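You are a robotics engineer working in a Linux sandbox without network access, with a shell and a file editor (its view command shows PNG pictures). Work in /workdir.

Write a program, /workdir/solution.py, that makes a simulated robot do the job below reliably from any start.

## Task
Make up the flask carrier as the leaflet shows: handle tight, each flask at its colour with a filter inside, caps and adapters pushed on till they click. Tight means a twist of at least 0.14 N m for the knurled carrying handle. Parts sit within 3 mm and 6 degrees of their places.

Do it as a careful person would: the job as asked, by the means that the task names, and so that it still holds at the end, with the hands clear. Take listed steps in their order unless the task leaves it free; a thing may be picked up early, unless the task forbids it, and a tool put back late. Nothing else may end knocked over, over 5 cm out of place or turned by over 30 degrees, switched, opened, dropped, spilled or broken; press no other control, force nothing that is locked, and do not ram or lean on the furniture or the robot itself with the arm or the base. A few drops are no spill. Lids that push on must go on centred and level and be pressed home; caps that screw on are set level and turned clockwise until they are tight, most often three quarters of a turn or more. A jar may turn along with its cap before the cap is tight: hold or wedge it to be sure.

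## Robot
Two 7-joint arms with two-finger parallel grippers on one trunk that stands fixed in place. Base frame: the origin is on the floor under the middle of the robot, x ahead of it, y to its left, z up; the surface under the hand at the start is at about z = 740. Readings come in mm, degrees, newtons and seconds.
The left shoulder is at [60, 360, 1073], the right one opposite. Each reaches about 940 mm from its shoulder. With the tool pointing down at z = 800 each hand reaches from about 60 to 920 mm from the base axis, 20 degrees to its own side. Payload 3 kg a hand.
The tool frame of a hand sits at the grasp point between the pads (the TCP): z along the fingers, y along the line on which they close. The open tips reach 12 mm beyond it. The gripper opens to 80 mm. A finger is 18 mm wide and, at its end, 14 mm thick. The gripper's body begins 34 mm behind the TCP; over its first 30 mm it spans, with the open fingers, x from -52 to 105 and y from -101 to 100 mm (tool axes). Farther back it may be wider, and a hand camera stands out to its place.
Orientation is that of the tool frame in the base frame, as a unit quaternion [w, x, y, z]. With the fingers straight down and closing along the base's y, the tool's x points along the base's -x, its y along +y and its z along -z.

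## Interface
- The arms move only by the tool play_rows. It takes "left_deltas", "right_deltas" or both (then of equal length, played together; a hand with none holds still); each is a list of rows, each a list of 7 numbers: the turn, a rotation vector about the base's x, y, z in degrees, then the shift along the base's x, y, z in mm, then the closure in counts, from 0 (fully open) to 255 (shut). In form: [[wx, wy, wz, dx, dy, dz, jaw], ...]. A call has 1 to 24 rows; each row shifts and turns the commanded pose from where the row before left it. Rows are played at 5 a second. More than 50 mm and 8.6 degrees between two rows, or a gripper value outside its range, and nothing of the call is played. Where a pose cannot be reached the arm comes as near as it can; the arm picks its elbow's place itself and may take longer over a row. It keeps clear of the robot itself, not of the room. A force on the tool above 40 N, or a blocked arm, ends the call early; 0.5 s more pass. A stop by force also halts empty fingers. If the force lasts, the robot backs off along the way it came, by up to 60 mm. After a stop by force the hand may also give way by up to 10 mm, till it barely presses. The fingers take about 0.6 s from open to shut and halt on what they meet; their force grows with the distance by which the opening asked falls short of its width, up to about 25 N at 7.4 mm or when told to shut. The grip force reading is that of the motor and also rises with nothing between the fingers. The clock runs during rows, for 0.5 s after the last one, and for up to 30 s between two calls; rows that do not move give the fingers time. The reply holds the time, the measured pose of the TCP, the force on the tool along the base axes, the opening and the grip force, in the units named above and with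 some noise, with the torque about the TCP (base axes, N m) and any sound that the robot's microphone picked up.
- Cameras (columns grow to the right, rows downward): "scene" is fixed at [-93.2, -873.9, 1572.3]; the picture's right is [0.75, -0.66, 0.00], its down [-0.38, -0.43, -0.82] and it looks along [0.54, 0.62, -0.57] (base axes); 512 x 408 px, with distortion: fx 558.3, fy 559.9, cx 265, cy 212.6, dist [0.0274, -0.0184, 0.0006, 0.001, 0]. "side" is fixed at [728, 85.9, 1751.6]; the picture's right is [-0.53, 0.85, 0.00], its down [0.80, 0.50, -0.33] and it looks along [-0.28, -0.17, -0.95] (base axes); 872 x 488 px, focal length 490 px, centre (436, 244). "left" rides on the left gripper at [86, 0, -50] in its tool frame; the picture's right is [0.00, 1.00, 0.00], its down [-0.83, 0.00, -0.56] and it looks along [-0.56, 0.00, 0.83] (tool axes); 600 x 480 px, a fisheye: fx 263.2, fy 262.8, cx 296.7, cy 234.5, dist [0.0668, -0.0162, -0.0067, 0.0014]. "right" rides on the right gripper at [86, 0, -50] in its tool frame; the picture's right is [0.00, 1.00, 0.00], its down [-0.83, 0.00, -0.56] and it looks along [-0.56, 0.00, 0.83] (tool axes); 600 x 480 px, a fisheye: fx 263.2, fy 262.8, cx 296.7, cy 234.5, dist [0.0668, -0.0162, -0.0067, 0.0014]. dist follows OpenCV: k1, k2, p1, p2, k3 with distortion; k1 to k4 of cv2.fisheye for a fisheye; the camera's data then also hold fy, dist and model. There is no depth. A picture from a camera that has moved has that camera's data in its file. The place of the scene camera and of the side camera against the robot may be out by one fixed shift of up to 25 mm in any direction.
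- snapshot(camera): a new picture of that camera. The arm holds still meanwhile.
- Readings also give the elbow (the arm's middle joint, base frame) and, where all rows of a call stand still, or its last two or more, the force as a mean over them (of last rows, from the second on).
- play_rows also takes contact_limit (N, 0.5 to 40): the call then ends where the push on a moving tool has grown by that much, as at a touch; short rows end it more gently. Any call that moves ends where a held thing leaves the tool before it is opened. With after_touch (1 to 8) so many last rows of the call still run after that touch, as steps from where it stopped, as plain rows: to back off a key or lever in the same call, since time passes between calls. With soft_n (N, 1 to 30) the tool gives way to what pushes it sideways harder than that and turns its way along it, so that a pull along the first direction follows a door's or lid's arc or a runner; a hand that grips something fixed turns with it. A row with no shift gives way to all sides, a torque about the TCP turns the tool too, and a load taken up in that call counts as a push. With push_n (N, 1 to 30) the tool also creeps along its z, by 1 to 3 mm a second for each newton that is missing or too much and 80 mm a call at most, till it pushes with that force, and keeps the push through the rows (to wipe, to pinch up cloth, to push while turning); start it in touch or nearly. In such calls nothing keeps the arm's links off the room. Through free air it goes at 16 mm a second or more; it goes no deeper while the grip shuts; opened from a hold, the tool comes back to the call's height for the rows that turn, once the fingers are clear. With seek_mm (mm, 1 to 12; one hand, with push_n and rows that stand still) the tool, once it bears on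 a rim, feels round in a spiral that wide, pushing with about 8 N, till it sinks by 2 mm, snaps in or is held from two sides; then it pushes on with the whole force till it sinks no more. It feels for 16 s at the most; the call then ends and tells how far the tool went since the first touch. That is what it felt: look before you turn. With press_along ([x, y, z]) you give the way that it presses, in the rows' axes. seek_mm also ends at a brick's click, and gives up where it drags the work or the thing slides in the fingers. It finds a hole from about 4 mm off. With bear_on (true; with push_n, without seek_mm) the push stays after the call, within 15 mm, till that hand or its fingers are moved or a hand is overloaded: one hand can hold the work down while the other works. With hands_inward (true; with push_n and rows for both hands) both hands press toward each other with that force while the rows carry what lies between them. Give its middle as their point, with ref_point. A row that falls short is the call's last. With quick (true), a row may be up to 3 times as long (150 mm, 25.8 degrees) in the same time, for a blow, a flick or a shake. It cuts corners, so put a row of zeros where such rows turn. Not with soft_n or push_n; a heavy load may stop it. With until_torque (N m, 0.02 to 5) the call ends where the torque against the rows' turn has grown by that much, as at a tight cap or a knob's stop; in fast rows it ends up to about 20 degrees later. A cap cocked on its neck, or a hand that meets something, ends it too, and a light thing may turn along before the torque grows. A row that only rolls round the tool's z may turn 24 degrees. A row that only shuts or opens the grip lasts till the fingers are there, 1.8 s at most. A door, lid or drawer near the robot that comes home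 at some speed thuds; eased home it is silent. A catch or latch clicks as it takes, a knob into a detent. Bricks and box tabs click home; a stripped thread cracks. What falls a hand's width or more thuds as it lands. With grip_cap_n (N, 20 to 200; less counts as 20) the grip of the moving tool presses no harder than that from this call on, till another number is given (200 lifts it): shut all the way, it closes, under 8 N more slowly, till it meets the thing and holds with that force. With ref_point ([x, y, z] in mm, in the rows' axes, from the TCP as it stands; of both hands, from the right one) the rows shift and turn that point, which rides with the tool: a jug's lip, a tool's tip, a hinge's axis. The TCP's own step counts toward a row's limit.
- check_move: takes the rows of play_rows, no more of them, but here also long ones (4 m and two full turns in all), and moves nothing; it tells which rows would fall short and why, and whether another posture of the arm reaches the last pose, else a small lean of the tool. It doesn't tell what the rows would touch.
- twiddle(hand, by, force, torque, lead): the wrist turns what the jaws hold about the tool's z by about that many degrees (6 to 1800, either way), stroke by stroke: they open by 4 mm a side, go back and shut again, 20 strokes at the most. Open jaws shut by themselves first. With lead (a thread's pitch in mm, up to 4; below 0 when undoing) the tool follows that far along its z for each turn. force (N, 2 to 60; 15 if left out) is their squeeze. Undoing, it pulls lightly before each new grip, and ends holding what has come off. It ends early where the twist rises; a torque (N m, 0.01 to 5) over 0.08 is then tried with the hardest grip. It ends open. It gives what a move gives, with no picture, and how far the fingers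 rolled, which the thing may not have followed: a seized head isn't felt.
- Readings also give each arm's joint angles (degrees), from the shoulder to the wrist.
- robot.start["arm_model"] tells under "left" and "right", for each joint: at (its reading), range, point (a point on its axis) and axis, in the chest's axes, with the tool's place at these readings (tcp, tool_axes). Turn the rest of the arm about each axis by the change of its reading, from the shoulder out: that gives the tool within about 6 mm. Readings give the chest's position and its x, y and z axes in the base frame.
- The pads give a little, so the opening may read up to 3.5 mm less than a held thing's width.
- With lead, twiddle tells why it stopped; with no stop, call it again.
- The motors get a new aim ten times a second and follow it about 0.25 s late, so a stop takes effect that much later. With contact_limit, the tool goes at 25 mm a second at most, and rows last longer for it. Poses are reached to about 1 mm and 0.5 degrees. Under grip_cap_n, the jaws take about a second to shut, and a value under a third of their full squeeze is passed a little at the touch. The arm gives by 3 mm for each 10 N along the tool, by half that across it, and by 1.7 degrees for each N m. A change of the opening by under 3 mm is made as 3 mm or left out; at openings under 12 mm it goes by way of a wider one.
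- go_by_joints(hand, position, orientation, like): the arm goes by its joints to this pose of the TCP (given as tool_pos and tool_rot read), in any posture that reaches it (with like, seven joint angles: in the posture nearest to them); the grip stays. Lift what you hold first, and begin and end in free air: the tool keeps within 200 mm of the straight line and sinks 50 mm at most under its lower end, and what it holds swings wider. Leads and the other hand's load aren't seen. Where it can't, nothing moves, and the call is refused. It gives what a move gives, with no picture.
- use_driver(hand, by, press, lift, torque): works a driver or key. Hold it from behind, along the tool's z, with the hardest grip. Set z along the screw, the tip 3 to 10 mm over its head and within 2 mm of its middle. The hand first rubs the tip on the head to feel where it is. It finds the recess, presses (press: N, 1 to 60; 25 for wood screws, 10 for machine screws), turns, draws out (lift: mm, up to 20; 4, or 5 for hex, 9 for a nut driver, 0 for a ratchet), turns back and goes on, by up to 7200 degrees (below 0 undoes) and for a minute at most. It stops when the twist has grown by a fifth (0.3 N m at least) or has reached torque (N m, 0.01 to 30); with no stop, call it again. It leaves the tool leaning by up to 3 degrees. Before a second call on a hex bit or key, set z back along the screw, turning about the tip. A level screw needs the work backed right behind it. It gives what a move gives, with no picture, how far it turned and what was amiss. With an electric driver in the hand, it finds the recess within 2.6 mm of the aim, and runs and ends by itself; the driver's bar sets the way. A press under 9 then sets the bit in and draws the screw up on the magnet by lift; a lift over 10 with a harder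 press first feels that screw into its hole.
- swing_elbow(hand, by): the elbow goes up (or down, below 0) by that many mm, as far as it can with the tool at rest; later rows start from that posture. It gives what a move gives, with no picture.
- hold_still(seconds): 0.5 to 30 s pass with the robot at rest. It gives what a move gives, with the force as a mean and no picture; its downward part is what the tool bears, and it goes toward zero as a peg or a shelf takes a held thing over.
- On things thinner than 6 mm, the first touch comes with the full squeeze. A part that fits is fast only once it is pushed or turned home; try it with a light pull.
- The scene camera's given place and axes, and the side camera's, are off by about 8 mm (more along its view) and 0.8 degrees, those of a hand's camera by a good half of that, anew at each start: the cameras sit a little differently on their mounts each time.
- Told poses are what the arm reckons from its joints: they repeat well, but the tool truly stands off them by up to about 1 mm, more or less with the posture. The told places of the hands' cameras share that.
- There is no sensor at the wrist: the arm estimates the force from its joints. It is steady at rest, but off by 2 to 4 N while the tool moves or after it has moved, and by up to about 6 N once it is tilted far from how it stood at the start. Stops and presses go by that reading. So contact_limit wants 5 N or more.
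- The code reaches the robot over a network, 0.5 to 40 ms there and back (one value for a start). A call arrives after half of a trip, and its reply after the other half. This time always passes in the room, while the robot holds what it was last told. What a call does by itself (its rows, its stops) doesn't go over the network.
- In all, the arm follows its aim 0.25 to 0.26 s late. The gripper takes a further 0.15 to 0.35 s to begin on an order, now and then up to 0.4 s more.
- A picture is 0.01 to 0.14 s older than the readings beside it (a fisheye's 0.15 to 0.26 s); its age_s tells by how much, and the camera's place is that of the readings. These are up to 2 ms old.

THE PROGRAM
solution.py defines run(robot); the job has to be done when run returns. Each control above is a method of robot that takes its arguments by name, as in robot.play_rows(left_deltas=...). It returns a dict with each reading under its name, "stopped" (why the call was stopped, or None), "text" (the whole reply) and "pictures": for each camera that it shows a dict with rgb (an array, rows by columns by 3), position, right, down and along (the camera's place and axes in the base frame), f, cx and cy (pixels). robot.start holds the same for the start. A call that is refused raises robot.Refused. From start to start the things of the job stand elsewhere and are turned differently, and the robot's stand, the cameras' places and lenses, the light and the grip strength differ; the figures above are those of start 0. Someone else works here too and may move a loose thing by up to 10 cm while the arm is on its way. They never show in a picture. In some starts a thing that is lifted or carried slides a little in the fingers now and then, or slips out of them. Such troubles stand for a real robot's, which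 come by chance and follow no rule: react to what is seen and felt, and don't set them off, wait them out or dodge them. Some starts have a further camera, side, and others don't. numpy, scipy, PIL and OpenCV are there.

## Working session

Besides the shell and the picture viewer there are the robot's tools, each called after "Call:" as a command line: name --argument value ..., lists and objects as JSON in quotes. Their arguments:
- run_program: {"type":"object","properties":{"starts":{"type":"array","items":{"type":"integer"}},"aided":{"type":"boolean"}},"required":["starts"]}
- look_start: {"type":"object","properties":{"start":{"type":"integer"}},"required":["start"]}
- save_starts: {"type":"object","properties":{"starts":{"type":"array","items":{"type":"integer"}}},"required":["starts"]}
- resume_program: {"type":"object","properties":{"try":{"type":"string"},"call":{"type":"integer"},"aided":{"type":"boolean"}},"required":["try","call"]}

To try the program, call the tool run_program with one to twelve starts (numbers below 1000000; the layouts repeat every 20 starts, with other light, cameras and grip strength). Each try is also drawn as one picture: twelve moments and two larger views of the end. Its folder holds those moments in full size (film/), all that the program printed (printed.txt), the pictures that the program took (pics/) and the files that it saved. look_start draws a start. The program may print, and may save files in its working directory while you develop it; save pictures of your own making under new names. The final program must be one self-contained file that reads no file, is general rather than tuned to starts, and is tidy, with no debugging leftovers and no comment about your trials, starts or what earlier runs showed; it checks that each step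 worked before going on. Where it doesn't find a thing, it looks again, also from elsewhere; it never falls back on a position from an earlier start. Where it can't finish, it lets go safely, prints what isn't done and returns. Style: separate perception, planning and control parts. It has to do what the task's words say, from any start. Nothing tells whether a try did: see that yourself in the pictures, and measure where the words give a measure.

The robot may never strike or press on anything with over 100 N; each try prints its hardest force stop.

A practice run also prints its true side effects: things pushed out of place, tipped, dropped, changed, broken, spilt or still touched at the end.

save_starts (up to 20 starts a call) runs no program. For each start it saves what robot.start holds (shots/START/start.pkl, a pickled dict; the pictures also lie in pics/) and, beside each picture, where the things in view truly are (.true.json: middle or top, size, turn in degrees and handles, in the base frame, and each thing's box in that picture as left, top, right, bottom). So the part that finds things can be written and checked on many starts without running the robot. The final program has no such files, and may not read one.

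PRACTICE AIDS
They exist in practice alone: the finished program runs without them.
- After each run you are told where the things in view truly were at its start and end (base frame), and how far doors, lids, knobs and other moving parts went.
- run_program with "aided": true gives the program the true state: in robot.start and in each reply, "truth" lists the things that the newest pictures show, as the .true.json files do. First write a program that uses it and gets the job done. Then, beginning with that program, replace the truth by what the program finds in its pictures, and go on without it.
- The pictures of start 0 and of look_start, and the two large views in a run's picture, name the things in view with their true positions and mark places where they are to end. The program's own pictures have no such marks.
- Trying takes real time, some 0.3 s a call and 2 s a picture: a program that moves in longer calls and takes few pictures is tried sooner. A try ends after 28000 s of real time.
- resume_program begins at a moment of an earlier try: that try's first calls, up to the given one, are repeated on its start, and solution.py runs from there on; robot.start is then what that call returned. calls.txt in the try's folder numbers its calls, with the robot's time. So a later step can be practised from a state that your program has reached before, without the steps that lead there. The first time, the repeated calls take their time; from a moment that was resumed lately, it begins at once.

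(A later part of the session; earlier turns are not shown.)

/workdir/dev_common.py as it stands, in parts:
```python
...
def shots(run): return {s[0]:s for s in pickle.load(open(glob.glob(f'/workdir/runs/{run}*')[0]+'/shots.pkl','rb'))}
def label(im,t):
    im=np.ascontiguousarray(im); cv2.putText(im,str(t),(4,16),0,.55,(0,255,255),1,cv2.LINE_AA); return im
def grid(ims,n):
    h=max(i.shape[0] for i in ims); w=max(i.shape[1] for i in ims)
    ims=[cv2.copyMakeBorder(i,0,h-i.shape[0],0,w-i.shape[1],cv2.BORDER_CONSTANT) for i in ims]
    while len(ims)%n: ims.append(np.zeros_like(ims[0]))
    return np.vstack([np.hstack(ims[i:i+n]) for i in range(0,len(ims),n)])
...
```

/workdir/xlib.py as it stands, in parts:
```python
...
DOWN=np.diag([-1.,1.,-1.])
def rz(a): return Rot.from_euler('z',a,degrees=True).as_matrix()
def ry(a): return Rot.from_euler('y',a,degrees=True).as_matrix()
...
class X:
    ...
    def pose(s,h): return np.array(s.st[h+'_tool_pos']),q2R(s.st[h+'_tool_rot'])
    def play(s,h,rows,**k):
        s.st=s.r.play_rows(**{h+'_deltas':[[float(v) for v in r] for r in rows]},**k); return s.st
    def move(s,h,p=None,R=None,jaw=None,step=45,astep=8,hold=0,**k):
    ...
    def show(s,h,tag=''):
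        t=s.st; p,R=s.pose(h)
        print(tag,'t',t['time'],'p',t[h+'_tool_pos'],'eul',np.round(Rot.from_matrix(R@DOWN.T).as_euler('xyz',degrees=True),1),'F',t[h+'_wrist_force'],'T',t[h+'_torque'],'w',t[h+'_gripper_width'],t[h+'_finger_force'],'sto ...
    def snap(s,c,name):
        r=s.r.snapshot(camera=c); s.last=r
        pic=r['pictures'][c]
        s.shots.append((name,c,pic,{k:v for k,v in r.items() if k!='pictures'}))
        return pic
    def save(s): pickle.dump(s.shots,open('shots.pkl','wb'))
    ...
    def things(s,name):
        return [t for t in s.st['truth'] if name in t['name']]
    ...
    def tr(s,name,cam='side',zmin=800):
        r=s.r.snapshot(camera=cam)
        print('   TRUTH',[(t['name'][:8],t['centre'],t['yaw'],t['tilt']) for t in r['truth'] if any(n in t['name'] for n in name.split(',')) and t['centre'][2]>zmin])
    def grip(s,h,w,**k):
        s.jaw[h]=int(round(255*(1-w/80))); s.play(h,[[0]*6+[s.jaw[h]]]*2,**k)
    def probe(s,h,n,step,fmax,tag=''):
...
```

Call:
resume_program --try "008_start4" --call 244 --aided true

```text
start 4: the program ran to its end; ended at 515 s after 101 calls; force stops 0; side effects: none; picture: runs/009_start4/film.png
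truly, at the start (base frame, mm): flask carrier middle [546.0, 7.0, 758.0], turned 7.0 degrees; red-taped flask middle [663.0, 328.0, 799.0], turned -91.0 degrees; white filter insert middle [440.0, -165.0, 753.0], turned -93.0 degrees; blue-taped flask middle [597.0, 329.0, 799.0], turned -91.0 degrees; white filter insert middle [436.0, -236.0, 753.0], turned -93.0 degrees; yellow-taped flask middle [662.0, 244.0, 799.0], turned -91.0 degrees; white filter insert middle [493.0, -124.0, 752.0], turned 31.0 degrees; green-taped flask middle [596.0, 245.0, 799.0], turned -91.0 degrees; white filter insert middle [491.0, -288.0, 751.0], turned 26.0 degrees; knurled carrying handle middle [655.0, -213.0, 824.0], turned -93.0 degrees; brown rubber cap middle [459.0, 331.0, 769.0], turned -91.0 degrees; angled steel adapter middle [576.0, -167.0, 790.0], turned -93.0 degrees; brown rubber cap middle [458.0, 247.0, 769.0], turned -91.0 degrees; angled steel adapter middle [571.0, -250.0, 790.0], turned -93.0 degrees; brown rubber cap middle [527.0, 330.0, 769.0], turned -91.0 degrees; angled steel adapter middle [638.0, -170.0, 790.0], turned -93.0 degrees
truly, at the end (base frame, mm): flask carrier middle [546.0, 7.0, 758.0], turned 7.0 degrees; red-taped flask middle [439.0, -7.0, 801.0], turned -91.0 degrees; white filter insert middle [499.0, 1.0, 854.0], turned -94.0 degrees; blue-taped flask middle [499.0, 0.0, 801.0], turned -95.0 degrees; white filter insert middle [594.0, 13.0, 854.0], turned -94.0 degrees; yellow-taped flask middle [594.0, 13.0, 801.0], turned -93.0 degrees; white filter insert middle [493.0, -124.0, 752.0], turned 31.0 degrees; green-taped flask middle [653.0, 20.0, 801.0], turned -91.0 degrees; white filter insert middle [491.0, -288.0, 751.0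], turned 26.0 degrees; knurled carrying handle middle [546.0, 7.0, 834.0], turned -98.0 degrees; brown rubber cap middle [499.0, 0.0, 863.0], turned -92.0 degrees; angled steel adapter middle [592.0, 31.0, 911.0], turned 8.0 degrees; brown rubber cap middle [594.0, 13.0, 863.0], turned -94.0 degrees; angled steel adapter middle [497.0, 18.0, 911.0], turned 7.0 degrees; brown rubber cap middle [528.0, 330.0, 769.0], turned -91.0 degrees; angled steel adapter middle [638.0, -171.0, 790.0], turned -93.0 degrees
blue t 412.8 p [553.2, -249.5, 791.7] eul [ -0.3 -21.3  -2.7] F [1.5, 0.6, 1.2] T [0.04, 0.16, 0.03] w 12.0 23.2 stop None []
 t 420.5 p [498.8, 0.8, 936.5] eul [  0.1 -24.9  96.7] F [0.3, 0.1, -0.6] T [-0.15, 0.07, 0.22] w 12.0 23.4 stop None []
   TRUTH [('angled s', [497.0, 18.0, 935.0], 6.0, 1)]
   >> ["right joints allow a turn about the tool's z of: [220.0, -110.0]", 'heard: snap'] {"right joints allow a turn about the tool's z of": [220.0, -110.0], 'heard': 'snap'}
 935.0:-0 933.7:-0 932.1:0 930.7:1 929.1:0 927.7:0 925.8:-0 925.0:2 924.0:3 923.5:5 920.6:3 919.2:3 918.2:3 917.4:6 917.1:7 916.4:10 916.1:11 915.5:12 911.4:8['heard: snap'] 911.2:11 911.2:14 911.1:17 911.1:19
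   TRUTH [('angled s', [498.0, 18.0, 910.0], 7.0, 0)]
 911.1:16 911.1:14 911.1:10 911.1:8 911.2:4 911.2:2 911.7:-3 913.7:-3
   TRUTH [('angled s', [497.0, 18.0, 913.0], 7.0, 0)]
   TRUTH [('angled s', [497.0, 18.0, 911.0], 7.0, 0)]
yellow t 466.3 p [557.4, -166.2, 786.3] eul [ -0.  -20.9  -3.1] F [1.2, 1.4, 0.1] T [0.16, 0.18, 0.14] w 12.0 22.9 stop None []
 t 474.0 p [593.8, 13.8, 929.6] eul [  0.1 -24.9  97.1] F [0.7, -1.0, -0.7] T [-0.07, 0.04, 0.16] w 12.0 22.7 stop None []
   TRUTH [('angled s', [592.0, 31.0, 934.0], 8.0, 0), ('angled s', [497.0, 18.0, 911.0], 7.0, 0)]
   >> ["right joints allow a turn about the tool's z of: [220.0, -170.0]", 'heard: snap'] {"right joints allow a turn about the tool's z of": [220.0, -170.0], 'heard': 'snap'}
 928.5:-0 927.6:0 925.6:0 924.6:0 922.4:0 921.1:0 920.1:1 919.0:3 918.3:4 917.5:6 914.3:3 912.9:3 912.5:5 912.1:6 911.6:8 911.1:9 910.6:11 910.1:12 906.1:8['heard: snap'] 906.1:11 906.0:13 905.9:16 905.7:18
   TRUTH [('angled s', [593.0, 31.0, 910.0], 8.0, 0), ('angled s', [497.0, 18.0, 911.0], 7.0, 0)]
 905.7:16 905.8:13 905.8:11 905.6:7 905.6:5 905.7:2 905.7:-0 907.2:-3
   TRUTH [('angled s', [592.0, 31.0, 912.0], 8.0, 0), ('angled s', [497.0, 18.0, 911.0], 7.0, 0)]
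   TRUTH [('angled s', [592.0, 31.0, 911.0], 8.0, 0), ('angled s', [497.0, 18.0, 911.0], 7.0, 0)]
```

```bash
cd /workdir; python3 -c "
from dev_common import *
S=shots('009')
cv2.imwrite('v/a.png',grid([label(S[k][2]['rgb'][::-1,::-1,::-1],k) for k in ('blue_apre','blue_agrip','blue_ahover','yellow_ahover','yellow_ain','yellow_adone')],3))
"; head -8 runs/009*/printed.txt | cut -c1-600
```

```text
blue t 412.8 p [553.2, -249.5, 791.7] eul [ -0.3 -21.3  -2.7] F [1.5, 0.6, 1.2] T [0.04, 0.16, 0.03] w 12.0 23.2 stop None []
 t 420.5 p [498.8, 0.8, 936.5] eul [  0.1 -24.9  96.7] F [0.3, 0.1, -0.6] T [-0.15, 0.07, 0.22] w 12.0 23.4 stop None []
   TRUTH [('angled s', [497.0, 18.0, 935.0], 6.0, 1)]
   >> ["right joints allow a turn about the tool's z of: [220.0, -110.0]", 'heard: snap'] {"right joints allow a turn about the tool's z of": [220.0, -110.0], 'heard': 'snap'}
 935.0:-0 933.7:-0 932.1:0 930.7:1 929.1:0 927.7:0 925.8:-0 925.0:2 924.0:3 923.5:5 920.6:3 919.2:3 918.2:3 917.4:6 917.1:7 916.4:10 916.1:11 915.5:12 911.4:8['heard: snap'] 911.2:11 911.2:14 911.1:17 911.1:19
   TRUTH [('angled s', [498.0, 18.0, 910.0], 7.0, 0)]
 911.1:16 911.1:14 911.1:10 911.1:8 911.2:4 911.2:2 911.7:-3 913.7:-3
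   TRUTH [('angled s', [497.0, 18.0, 913.0], 7.0, 0)]
```

View /workdir/v/a.png

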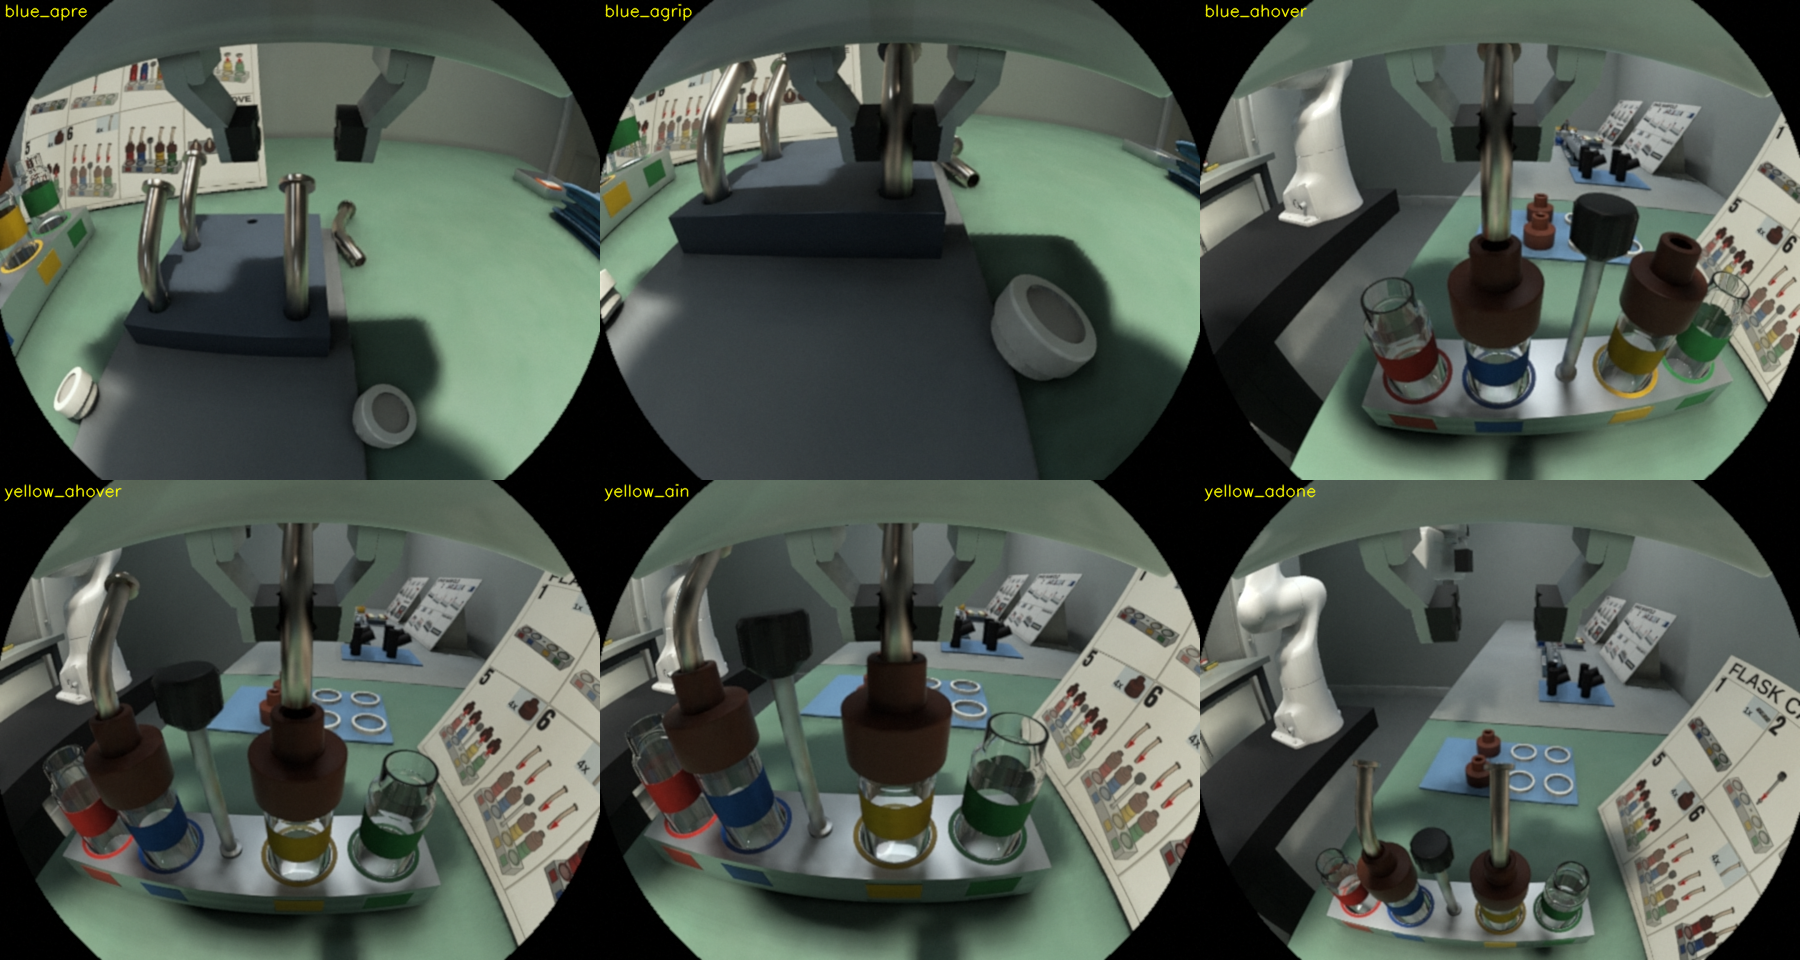

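```bash
cd /workdir; cat > explore1.py <<'E'
def run(robot):
    x=X(robot); h='right'
    x.grip(h,0); x.show(h)
    out=[]
    for d,n in ((-1.5,26),(1.5,26)):
        for i in range(n):
            x.play(h,[[0,0,d,0,0,0,255],[0]*6+[255],[0]*6+[255]])
            p,R=x.pose(h); tr={t['name'][:5]:t['yaw'] for t in x.st['truth']}
            if i%2: tr={t['name'][:5]:t['yaw'] for t in robot.snapshot(camera='scene')['truth']}
            out.append(f"{Rot.from_matrix(R@DOWN.T).as_euler('xyz',degrees=True)[2]:.1f}:{x.st[h+'_torque'][2]:.2f}"+(f"({tr.get('knurl')},{tr.get('flask')})" if i%2 else '')+x.st.get('heard',''))
        print(' '.join(out)); out=[]
    r=robot.check_move(right_deltas=[[0,0,0,0,0,150,0],[0,0,170,0,0,0,0],[0,0,170,0,0,0,0],[0,0,0,500,0,0,0]]); print({k:v for k,v in r.items() if k not in('truth',)})
E
cat xlib.py explore1.py > solution.py
```

```text
(no output)
```

Call:
resume_program --try "005_start4" --call 31 --aided true

```text
start 4: the program ran to its end; ended at 194 s after 80 calls; force stops 0; side effects: fl handle is still touched; picture: runs/010_start4/film.png
truly, at the start (base frame, mm): flask carrier middle [546.0, 7.0, 758.0], turned 7.0 degrees; red-taped flask middle [663.0, 328.0, 799.0], turned -91.0 degrees; white filter insert middle [440.0, -165.0, 753.0], turned -93.0 degrees; blue-taped flask middle [597.0, 329.0, 799.0], turned -91.0 degrees; white filter insert middle [436.0, -236.0, 753.0], turned -93.0 degrees; yellow-taped flask middle [662.0, 244.0, 799.0], turned -91.0 degrees; white filter insert middle [493.0, -124.0, 752.0], turned 31.0 degrees; green-taped flask middle [596.0, 245.0, 799.0], turned -91.0 degrees; white filter insert middle [491.0, -288.0, 751.0], turned 26.0 degrees;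 knurled carrying handle middle [655.0, -213.0, 824.0], turned -93.0 degrees; brown rubber cap middle [459.0, 331.0, 769.0], turned -91.0 degrees; angled steel adapter middle [576.0, -167.0, 790.0], turned -93.0 degrees; brown rubber cap middle [458.0, 247.0, 769.0], turned -91.0 degrees; angled steel adapter middle [571.0, -250.0, 790.0], turned -93.0 degrees; brown rubber cap middle [527.0, 330.0, 769.0], turned -91.0 degrees; angled steel adapter middle [638.0, -170.0, 790.0], turned -93.0 degrees
truly, at the end (base frame, mm): flask carrier middle [547.0, 7.0, 758.0], turned 7.0 degrees; red-taped flask middle [663.0, 328.0, 799.0], turned -91.0 degrees; white filter insert middle [440.0, -165.0, 753.0], turned -93.0 degrees; blue-taped flask middle [597.0, 329.0, 799.0], turned -91.0 degrees; white filter insert middle [436.0, -236.0, 753.0], turned -93.0 degrees; yellow-taped flask middle [662.0, 244.0, 799.0], turned -91.0 degrees; white filter insert middle [493.0, -124.0, 752.0], turned 31.0 degrees; green-taped flask middle [596.0, 245.0, 799.0], turned -91.0 degrees; white filter insert middle [491.0, -288.0, 751.0], turned 26.0 degrees; knurled carrying handle middle [547.0, 7.0, 834.0], turned -66.0 degrees; brown rubber cap middle [459.0, 331.0, 769.0], turned -91.0 degrees; angled steel adapter middle [576.0, -167.0, 790.0], turned -93.0 degrees; brown rubber cap middle [458.0, 247.0, 769.0], turned -91.0 degrees; angled steel adapter middle [571.0, -250.0, 790.0], turned -93.0 degrees; brown rubber cap middle [527.0, 330.0, 769.0], turned -91.0 degrees; angled steel adapter middle [638.0, -170.0, 790.0], turned -93.0 degrees
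 t 135.0 p [546.5, 7.4, 893.0] eul [ 0.8  0.5 -1.3] F [1.2, 0.7, -1.7] T [-0.08, 0.08, -0.05] w 29.5 23.1 stop None []
-2.4:0.22 -3.9:0.27(-97.0,7.0) -5.5:0.22 -7.0:0.30(-100.0,7.0) -8.6:0.30 -9.8:0.22(-102.0,7.0) -11.4:0.44 -12.9:0.29(-103.0,7.0) -14.4:0.28 -16.0:0.20(-103.0,7.0) -17.2:0.28 -19.0:0.26(-103.0,7.0) -20.5:0.15 -22.3:0.20(-103.0,7.0) -23.4:0.23 -24.7:0.26(-103.0,7.0) -26.3:0.44 -27.7:0.53(-103.0,7.0) -29.0:0.47 -30.5:0.39(-103.0,7.0) -32.4:0.29 -34.0:0.29(-103.0,7.0) -35.6:0.38 -36.6:0.36(-103.0,7.0) -38.4:0.23 -39.8:0.30(-103.0,7.0)
-39.2:-0.19 -38.1:-0.22(-102.0,7.0) -36.6:-0.21 -34.9:-0.21(-99.0,7.0) -33.4:-0.13 -31.8:-0.22(-96.0,7.0) -30.3:-0.17 -28.7:-0.16(-93.0,7.0) -27.2:-0.18 -25.8:-0.19(-90.0,7.0) -24.4:-0.21 -22.6:-0.18(-87.0,7.0) -21.3:-0.09 -19.8:0.07(-84.0,7.0) -18.2:0.00 -16.7:-0.03(-81.0,7.0) -15.2:0.00 -13.3:-0.05(-78.0,7.0) -12.2:0.00 -10.2:0.05(-75.0,7.0) -8.9:0.06 -7.6:-0.04(-72.0,7.0) -5.8:0.10 -4.5:0.08(-69.0,7.0) -3.2:0.02 -1.5:0.03(-66.0,7.0)
{'stopped': None, 'text': 'right hand would fall short: row 3, 4 (row 3: joint 7 at its end (1 is at the shoulder); short by 0.0 mm and 50.0 degrees; no clear posture reaches the last pose from here)', 'right hand would fall short': 'row 3, 4 (row 3: joint 7 at its end (1 is at the shoulder); short by 0.0 mm and 50.0 degrees; no clear posture reaches the last pose from here)', 'pictures': {}}
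```

```bash
cd /workdir; head -3 runs/010*/printed.txt | cut -c1-900
```

```text
 t 135.0 p [546.5, 7.4, 893.0] eul [ 0.8  0.5 -1.3] F [1.2, 0.7, -1.7] T [-0.08, 0.08, -0.05] w 29.5 23.1 stop None []
-2.4:0.22 -3.9:0.27(-97.0,7.0) -5.5:0.22 -7.0:0.30(-100.0,7.0) -8.6:0.30 -9.8:0.22(-102.0,7.0) -11.4:0.44 -12.9:0.29(-103.0,7.0) -14.4:0.28 -16.0:0.20(-103.0,7.0) -17.2:0.28 -19.0:0.26(-103.0,7.0) -20.5:0.15 -22.3:0.20(-103.0,7.0) -23.4:0.23 -24.7:0.26(-103.0,7.0) -26.3:0.44 -27.7:0.53(-103.0,7.0) -29.0:0.47 -30.5:0.39(-103.0,7.0) -32.4:0.29 -34.0:0.29(-103.0,7.0) -35.6:0.38 -36.6:0.36(-103.0,7.0) -38.4:0.23 -39.8:0.30(-103.0,7.0)
-39.2:-0.19 -38.1:-0.22(-102.0,7.0) -36.6:-0.21 -34.9:-0.21(-99.0,7.0) -33.4:-0.13 -31.8:-0.22(-96.0,7.0) -30.3:-0.17 -28.7:-0.16(-93.0,7.0) -27.2:-0.18 -25.8:-0.19(-90.0,7.0) -24.4:-0.21 -22.6:-0.18(-87.0,7.0) -21.3:-0.09 -19.8:0.07(-84.0,7.0) -18.2:0.00 -16.7:-0.03(-81.0,7.0) -15.2:0.00 -13.3:-0.05(-78.0,7.0) -12.2:0.00 -10.2:0.05(-75.0,7.0) -8.9:0.06 -7.6:-0.04(-72.0,7.0) -5.8:0.10 -4.5:0.08(-69.0,7.0) -3.2:0.02 -1.5:0.03(-66.0,7.0)
```

```bash
cd /workdir; cat > explore1.py <<'E'
def run(robot):
    x=X(robot); h='right'
    x.move(h,[498.4,1.1,960],rz(7)@DOWN,jaw=255); x.move(h,[498.4,1.1,876],step=30)
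    x.probe(h,7,1.2,12); x.tr('filter')
    x.move(h,[498.4,1.1,1000])
    for s in (-1,1):
        O=np.array([520,0,1020.]); zA=np.array([0,.7071,-.7071]); za=np.array([0,.7071,.7071]); xa=s*zA; ya=np.cross(za,xa)
        RA=np.column_stack([-za,np.cross(zA,-za),zA]); pA=O+za*10-zA*7
        t=np.radians(25); zB=-np.cos(t)*za+np.sin(t)*ya; xB=-np.cos(t)*ya-np.sin(t)*za; RB=np.column_stack([xB,np.cross(zB,xB),zB]); pB=O+za*44
        x.move('right',pA,RA,jaw=217); x.show('right','A')
        if s==1: x.move('left',[500,250,1120],rz(-90)@DOWN)
        x.move('left',pB+za*110,RB,jaw=165); x.show('left','B')
        for d in (50,25,10,0,-8):
            x.move('left',pB+za*d,RB,step=20,contact_limit=10 if d<20 else 40); p,R=x.pose('left'); print(s,d,np.round((p-pB)@za,1),np.round(np.linalg.norm(p-pB),1),x.st['stopped'],x.st['left_wrist_force'],x.st['left_joint angles'])
            if d==0: x.snap('left',f'B{s}'); x.snap('right',f'A{s}'); x.snap('scene',f'S{s}')
        r=robot.check_move(left_deltas=[[0,0,0,*(-za*5),165]]*6); print(r['text'])
        x.move('left',pB+za*110,RB)
    x.save()
E
cat xlib.py explore1.py > solution.py
```

```text
(no output)
```

Call:
resume_program --try "006_start4" --call 155 --aided true

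```text
start 4: the program ran to its end; ended at 346 s after 36 calls; force stops 0; side effects: none; picture: runs/011_start4/film.png
truly, at the start (base frame, mm): flask carrier middle [546.0, 7.0, 758.0], turned 7.0 degrees; red-taped flask middle [663.0, 328.0, 799.0], turned -91.0 degrees; white filter insert middle [440.0, -165.0, 753.0], turned -93.0 degrees; blue-taped flask middle [597.0, 329.0, 799.0], turned -91.0 degrees; white filter insert middle [436.0, -236.0, 753.0], turned -93.0 degrees; yellow-taped flask middle [662.0, 244.0, 799.0], turned -91.0 degrees; white filter insert middle [493.0, -124.0, 752.0], turned 31.0 degrees; green-taped flask middle [596.0, 245.0, 799.0], turned -91.0 degrees; white filter insert middle [491.0, -288.0, 751.0], turned 26.0 degrees; knurled carrying handle middle [655.0, -213.0, 824.0], turned -93.0 degrees; brown rubber cap middle [459.0, 331.0, 769.0], turned -91.0 degrees; angled steel adapter middle [576.0, -167.0, 790.0], turned -93.0 degrees; brown rubber cap middle [458.0, 247.0, 769.0], turned -91.0 degrees; angled steel adapter middle [571.0, -250.0, 790.0], turned -93.0 degrees; brown rubber cap middle [527.0, 330.0, 769.0], turned -91.0 degrees; angled steel adapter middle [638.0, -170.0, 790.0], turned -93.0 degrees
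truly, at the end (base frame, mm): flask carrier middle [546.0, 7.0, 758.0], turned 7.0 degrees; red-taped flask middle [439.0, -7.0, 801.0], turned -91.0 degrees; white filter insert middle [498.0, 2.0, 854.0], turned -95.0 degrees; blue-taped flask middle [499.0, 2.0, 801.0], turned -95.0 degrees; white filter insert middle [594.0, 13.0, 854.0], turned -93.0 degrees; yellow-taped flask middle [594.0, 13.0, 801.0], turned -91.0 degrees; white filter insert middle [493.0, -124.0, 752.0], turned 31.0 degrees; green-taped flask middle [653.0, 20.0, 801.0], turned -91.0 degrees; white filter insert middle [491.0, -288.0, 751.0], turned 26.0 degrees; knurled carrying handle middle [546.0, 7.0, 834.0], turned -98.0 degrees; brown rubber cap middle [460.0, 331.0, 769.0], turned -91.0 degrees; angled steel adapter middle [576.0, -167.0, 790.0], turned -93.0 degrees; brown rubber cap middle [458.0, 247.0, 769.0], turned -91.0 degrees; angled steel adapter middle [571.0, -250.0, 790.0], turned -93.0 degrees; brown rubber cap middle [528.0, 330.0, 769.0], turned -91.0 degrees; angled steel adapter middle [638.0, -170.0, 790.0], turned -93.0 degrees
 875.4:-1 874.4:-1 874.3:2 874.3:4 874.3:8 874.2:9 874.2:11
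   TRUTH [('white fi', [499.0, 2.0, 854.0], -95.0, 0), ('white fi', [594.0, 13.0, 854.0], -93.0, 0)]
A t 319.3 p [520.5, 3.4, 1032.8] eul [ -0.7 -45.   90.5] F [0.3, -0.8, -1.3] T [-0.13, 0.03, 0.15] w 12.0 0.1 stop None []
B t 321.2 p [520.1, 109.5, 1128.7] eul [-47.5 -17.3  18.3] F [0.9, -0.4, 2.3] T [0.28, 0.4, -0.17] w 28.5 0.0 stop None []
-1 50 49.8 49.8 None [0.1, 1.0, 2.0] [25.8, -11.8, 9.0, 140.3, 81.7, 17.8, -27.4]
-1 25 24.7 24.7 None [0.4, 2.3, 2.8] [27.1, -8.1, 9.9, 138.4, 87.8, 16.1, -32.5]
-1 10 10.0 10.0 None [-0.3, 2.6, 2.9] [27.7, -5.9, 10.6, 137.0, 89.6, 15.1, -33.7]
-1 0 0.1 1.3 None [0.8, 2.2, 2.8] [28.2, -4.5, 11.1, 136.2, 93.2, 13.7, -36.5]
-1 -8 -8.2 8.3 None [1.0, 2.0, 1.7] [28.4, -3.0, 11.4, 135.1, 95.9, 13.5, -39.7]
every row is in reach
A t 330.6 p [520.3, 2.2, 1031.4] eul [  0.2 -45.2  90.2] F [-0.1, -0.8, 0.4] T [-0.14, 0.05, 0.08] w 12.0 0.1 stop None []
B t 337.4 p [519.5, 107.8, 1129.8] eul [ 47.6 -17.1 162. ] F [0.8, 3.2, 1.7] T [-0.07, 0.16, 0.11] w 28.5 0.1 stop None []
1 50 49.3 49.3 None [0.1, 1.7, 1.1] [33.2, 7.3, -16.8, 113.1, 49.7, 83.9, -191.0]
1 25 25.1 25.1 None [-1.7, 1.4, 2.2] [34.1, 8.6, -15.7, 113.9, 51.3, 80.6, -191.6]
1 10 9.7 9.8 None [-1.5, 1.9, 4.0] [34.7, 9.9, -14.9, 113.5, 51.5, 79.3, -191.8]
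1 0 0.5 1.2 None [-0.7, 0.4, 2.5] [34.6, 11.3, -14.5, 112.9, 52.4, 79.3, -192.1]
1 -8 -8.1 8.2 None [-0.1, 1.1, 2.3] [35.0, 11.6, -14.1, 113.1, 53.2, 77.9, -192.2]
every row is in reach
```

```bash
cd /workdir; head -12 runs/011*/printed.txt | cut -c1-400;  python3 -c "
from dev_common import *
S=shots('011')
cv2.imwrite('v/a.png',grid([label(S[k][2]['rgb'][:,:,::-1],k) for k in S],3))
"
```

```text
 875.4:-1 874.4:-1 874.3:2 874.3:4 874.3:8 874.2:9 874.2:11
   TRUTH [('white fi', [499.0, 2.0, 854.0], -95.0, 0), ('white fi', [594.0, 13.0, 854.0], -93.0, 0)]
A t 319.3 p [520.5, 3.4, 1032.8] eul [ -0.7 -45.   90.5] F [0.3, -0.8, -1.3] T [-0.13, 0.03, 0.15] w 12.0 0.1 stop None []
B t 321.2 p [520.1, 109.5, 1128.7] eul [-47.5 -17.3  18.3] F [0.9, -0.4, 2.3] T [0.28, 0.4, -0.17] w 28.5 0.0 stop None []
-1 50 49.8 49.8 None [0.1, 1.0, 2.0] [25.8, -11.8, 9.0, 140.3, 81.7, 17.8, -27.4]
-1 25 24.7 24.7 None [0.4, 2.3, 2.8] [27.1, -8.1, 9.9, 138.4, 87.8, 16.1, -32.5]
-1 10 10.0 10.0 None [-0.3, 2.6, 2.9] [27.7, -5.9, 10.6, 137.0, 89.6, 15.1, -33.7]
-1 0 0.1 1.3 None [0.8, 2.2, 2.8] [28.2, -4.5, 11.1, 136.2, 93.2, 13.7, -36.5]
-1 -8 -8.2 8.3 None [1.0, 2.0, 1.7] [28.4, -3.0, 11.4, 135.1, 95.9, 13.5, -39.7]
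every row is in reach
A t 330.6 p [520.3, 2.2, 1031.4] eul [  0.2 -45.2  90.2] F [-0.1, -0.8, 0.4] T [-0.14, 0.05, 0.08] w 12.0 0.1 stop None []
B t 337.4 p [519.5, 107.8, 1129.8] eul [ 47.6 -17.1 162. ] F [0.8, 3.2, 1.7] T [-0.07, 0.16, 0.11] w 28.5 0.1 stop None []
```

View /workdir/v/a.png

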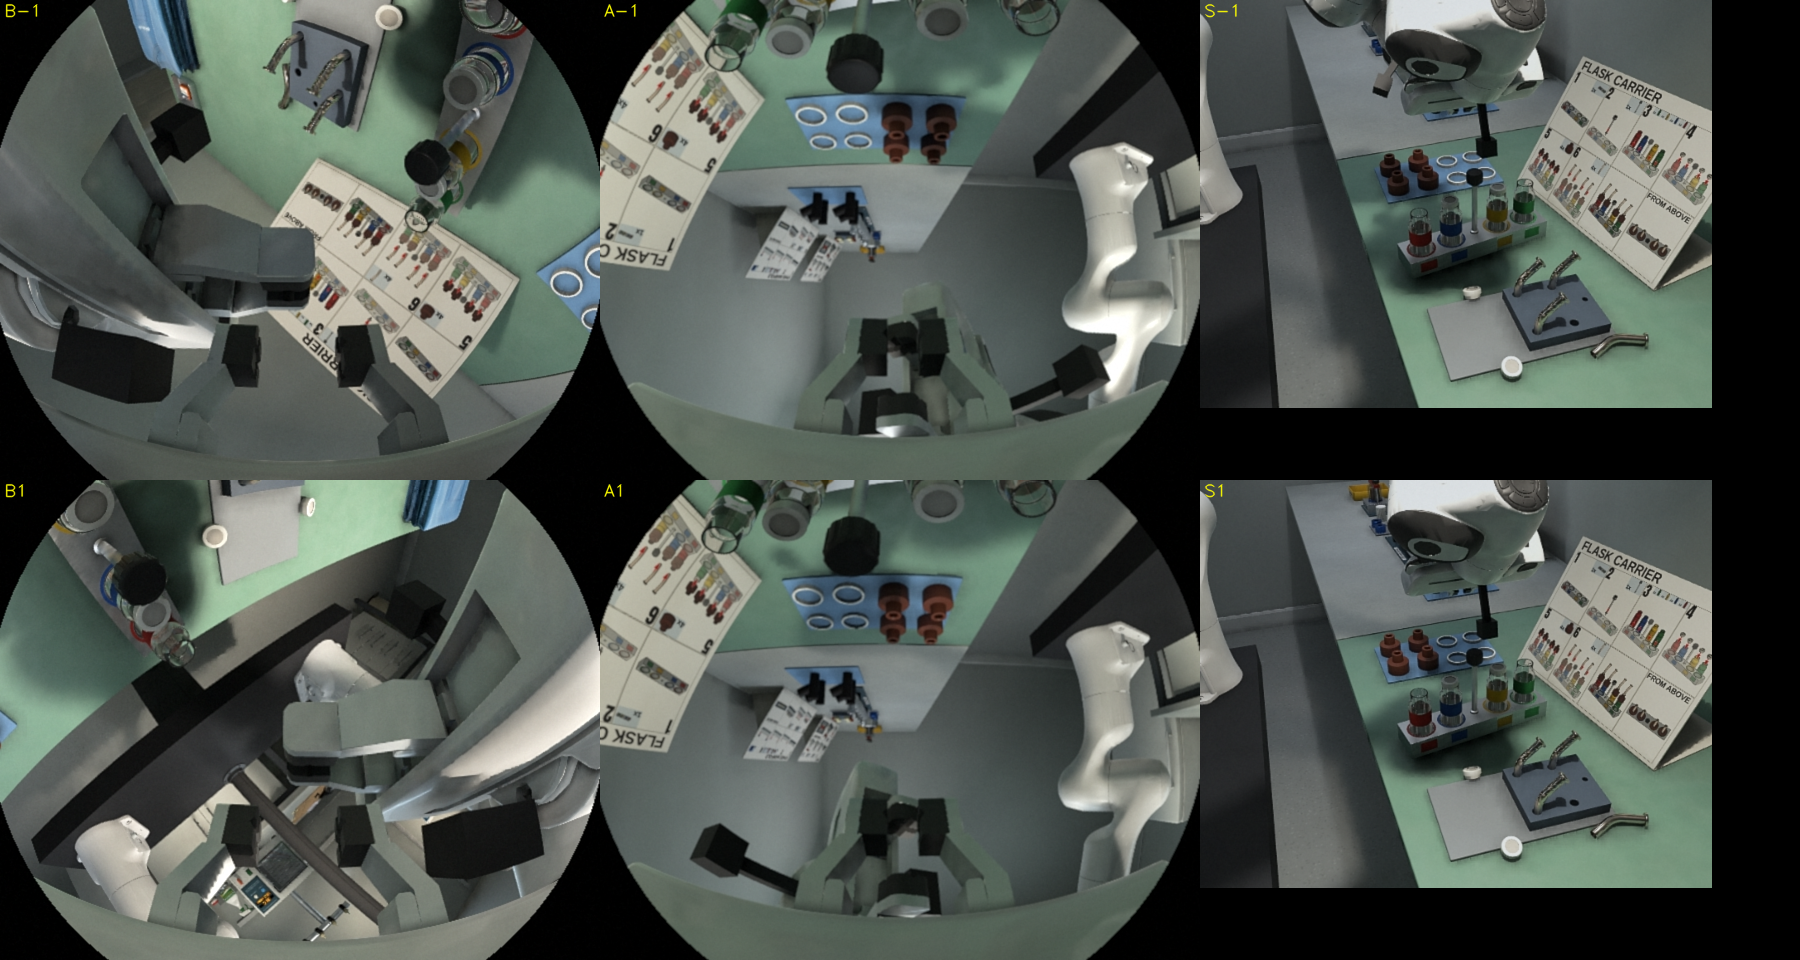

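```bash
cd /workdir; cat > explore1.py <<'E'
def run(robot):
    x=X(robot)
    C=np.array(x.things('carrier')[0]['centre'])[:2]
    T={(t['name'],tuple(t['centre'])):t for t in robot.start['truth']}
    x.move('left',[430,430,1080],DOWN)
    for h,s in (('right',-1),('left',1)):
        x.move(h,[520,0,1010],DOWN,hold=1); x.snap(h,h+'0')
        for i,(dx,dy,z,yaw,pitch) in enumerate(((0,70,960,70,0),(-30,250,1000,0,0),(110,290,1000,0,-10),(30,380,980,80,0))):
            x.move(h,[C[0]+dx,C[1]*.8+s*dy,z],rz(-s*yaw)@ry(-pitch)@DOWN,hold=1); x.snap(h,f'{h}{i+1}')
        x.move(h,[430,s*430,1080],DOWN)
    x.shots.append(('start',None,None,{k:v for k,v in robot.start.items() if k!='pictures'}))
    x.save()
E
cat xlib.py explore1.py > solution.py
```

```text
(no output)
```

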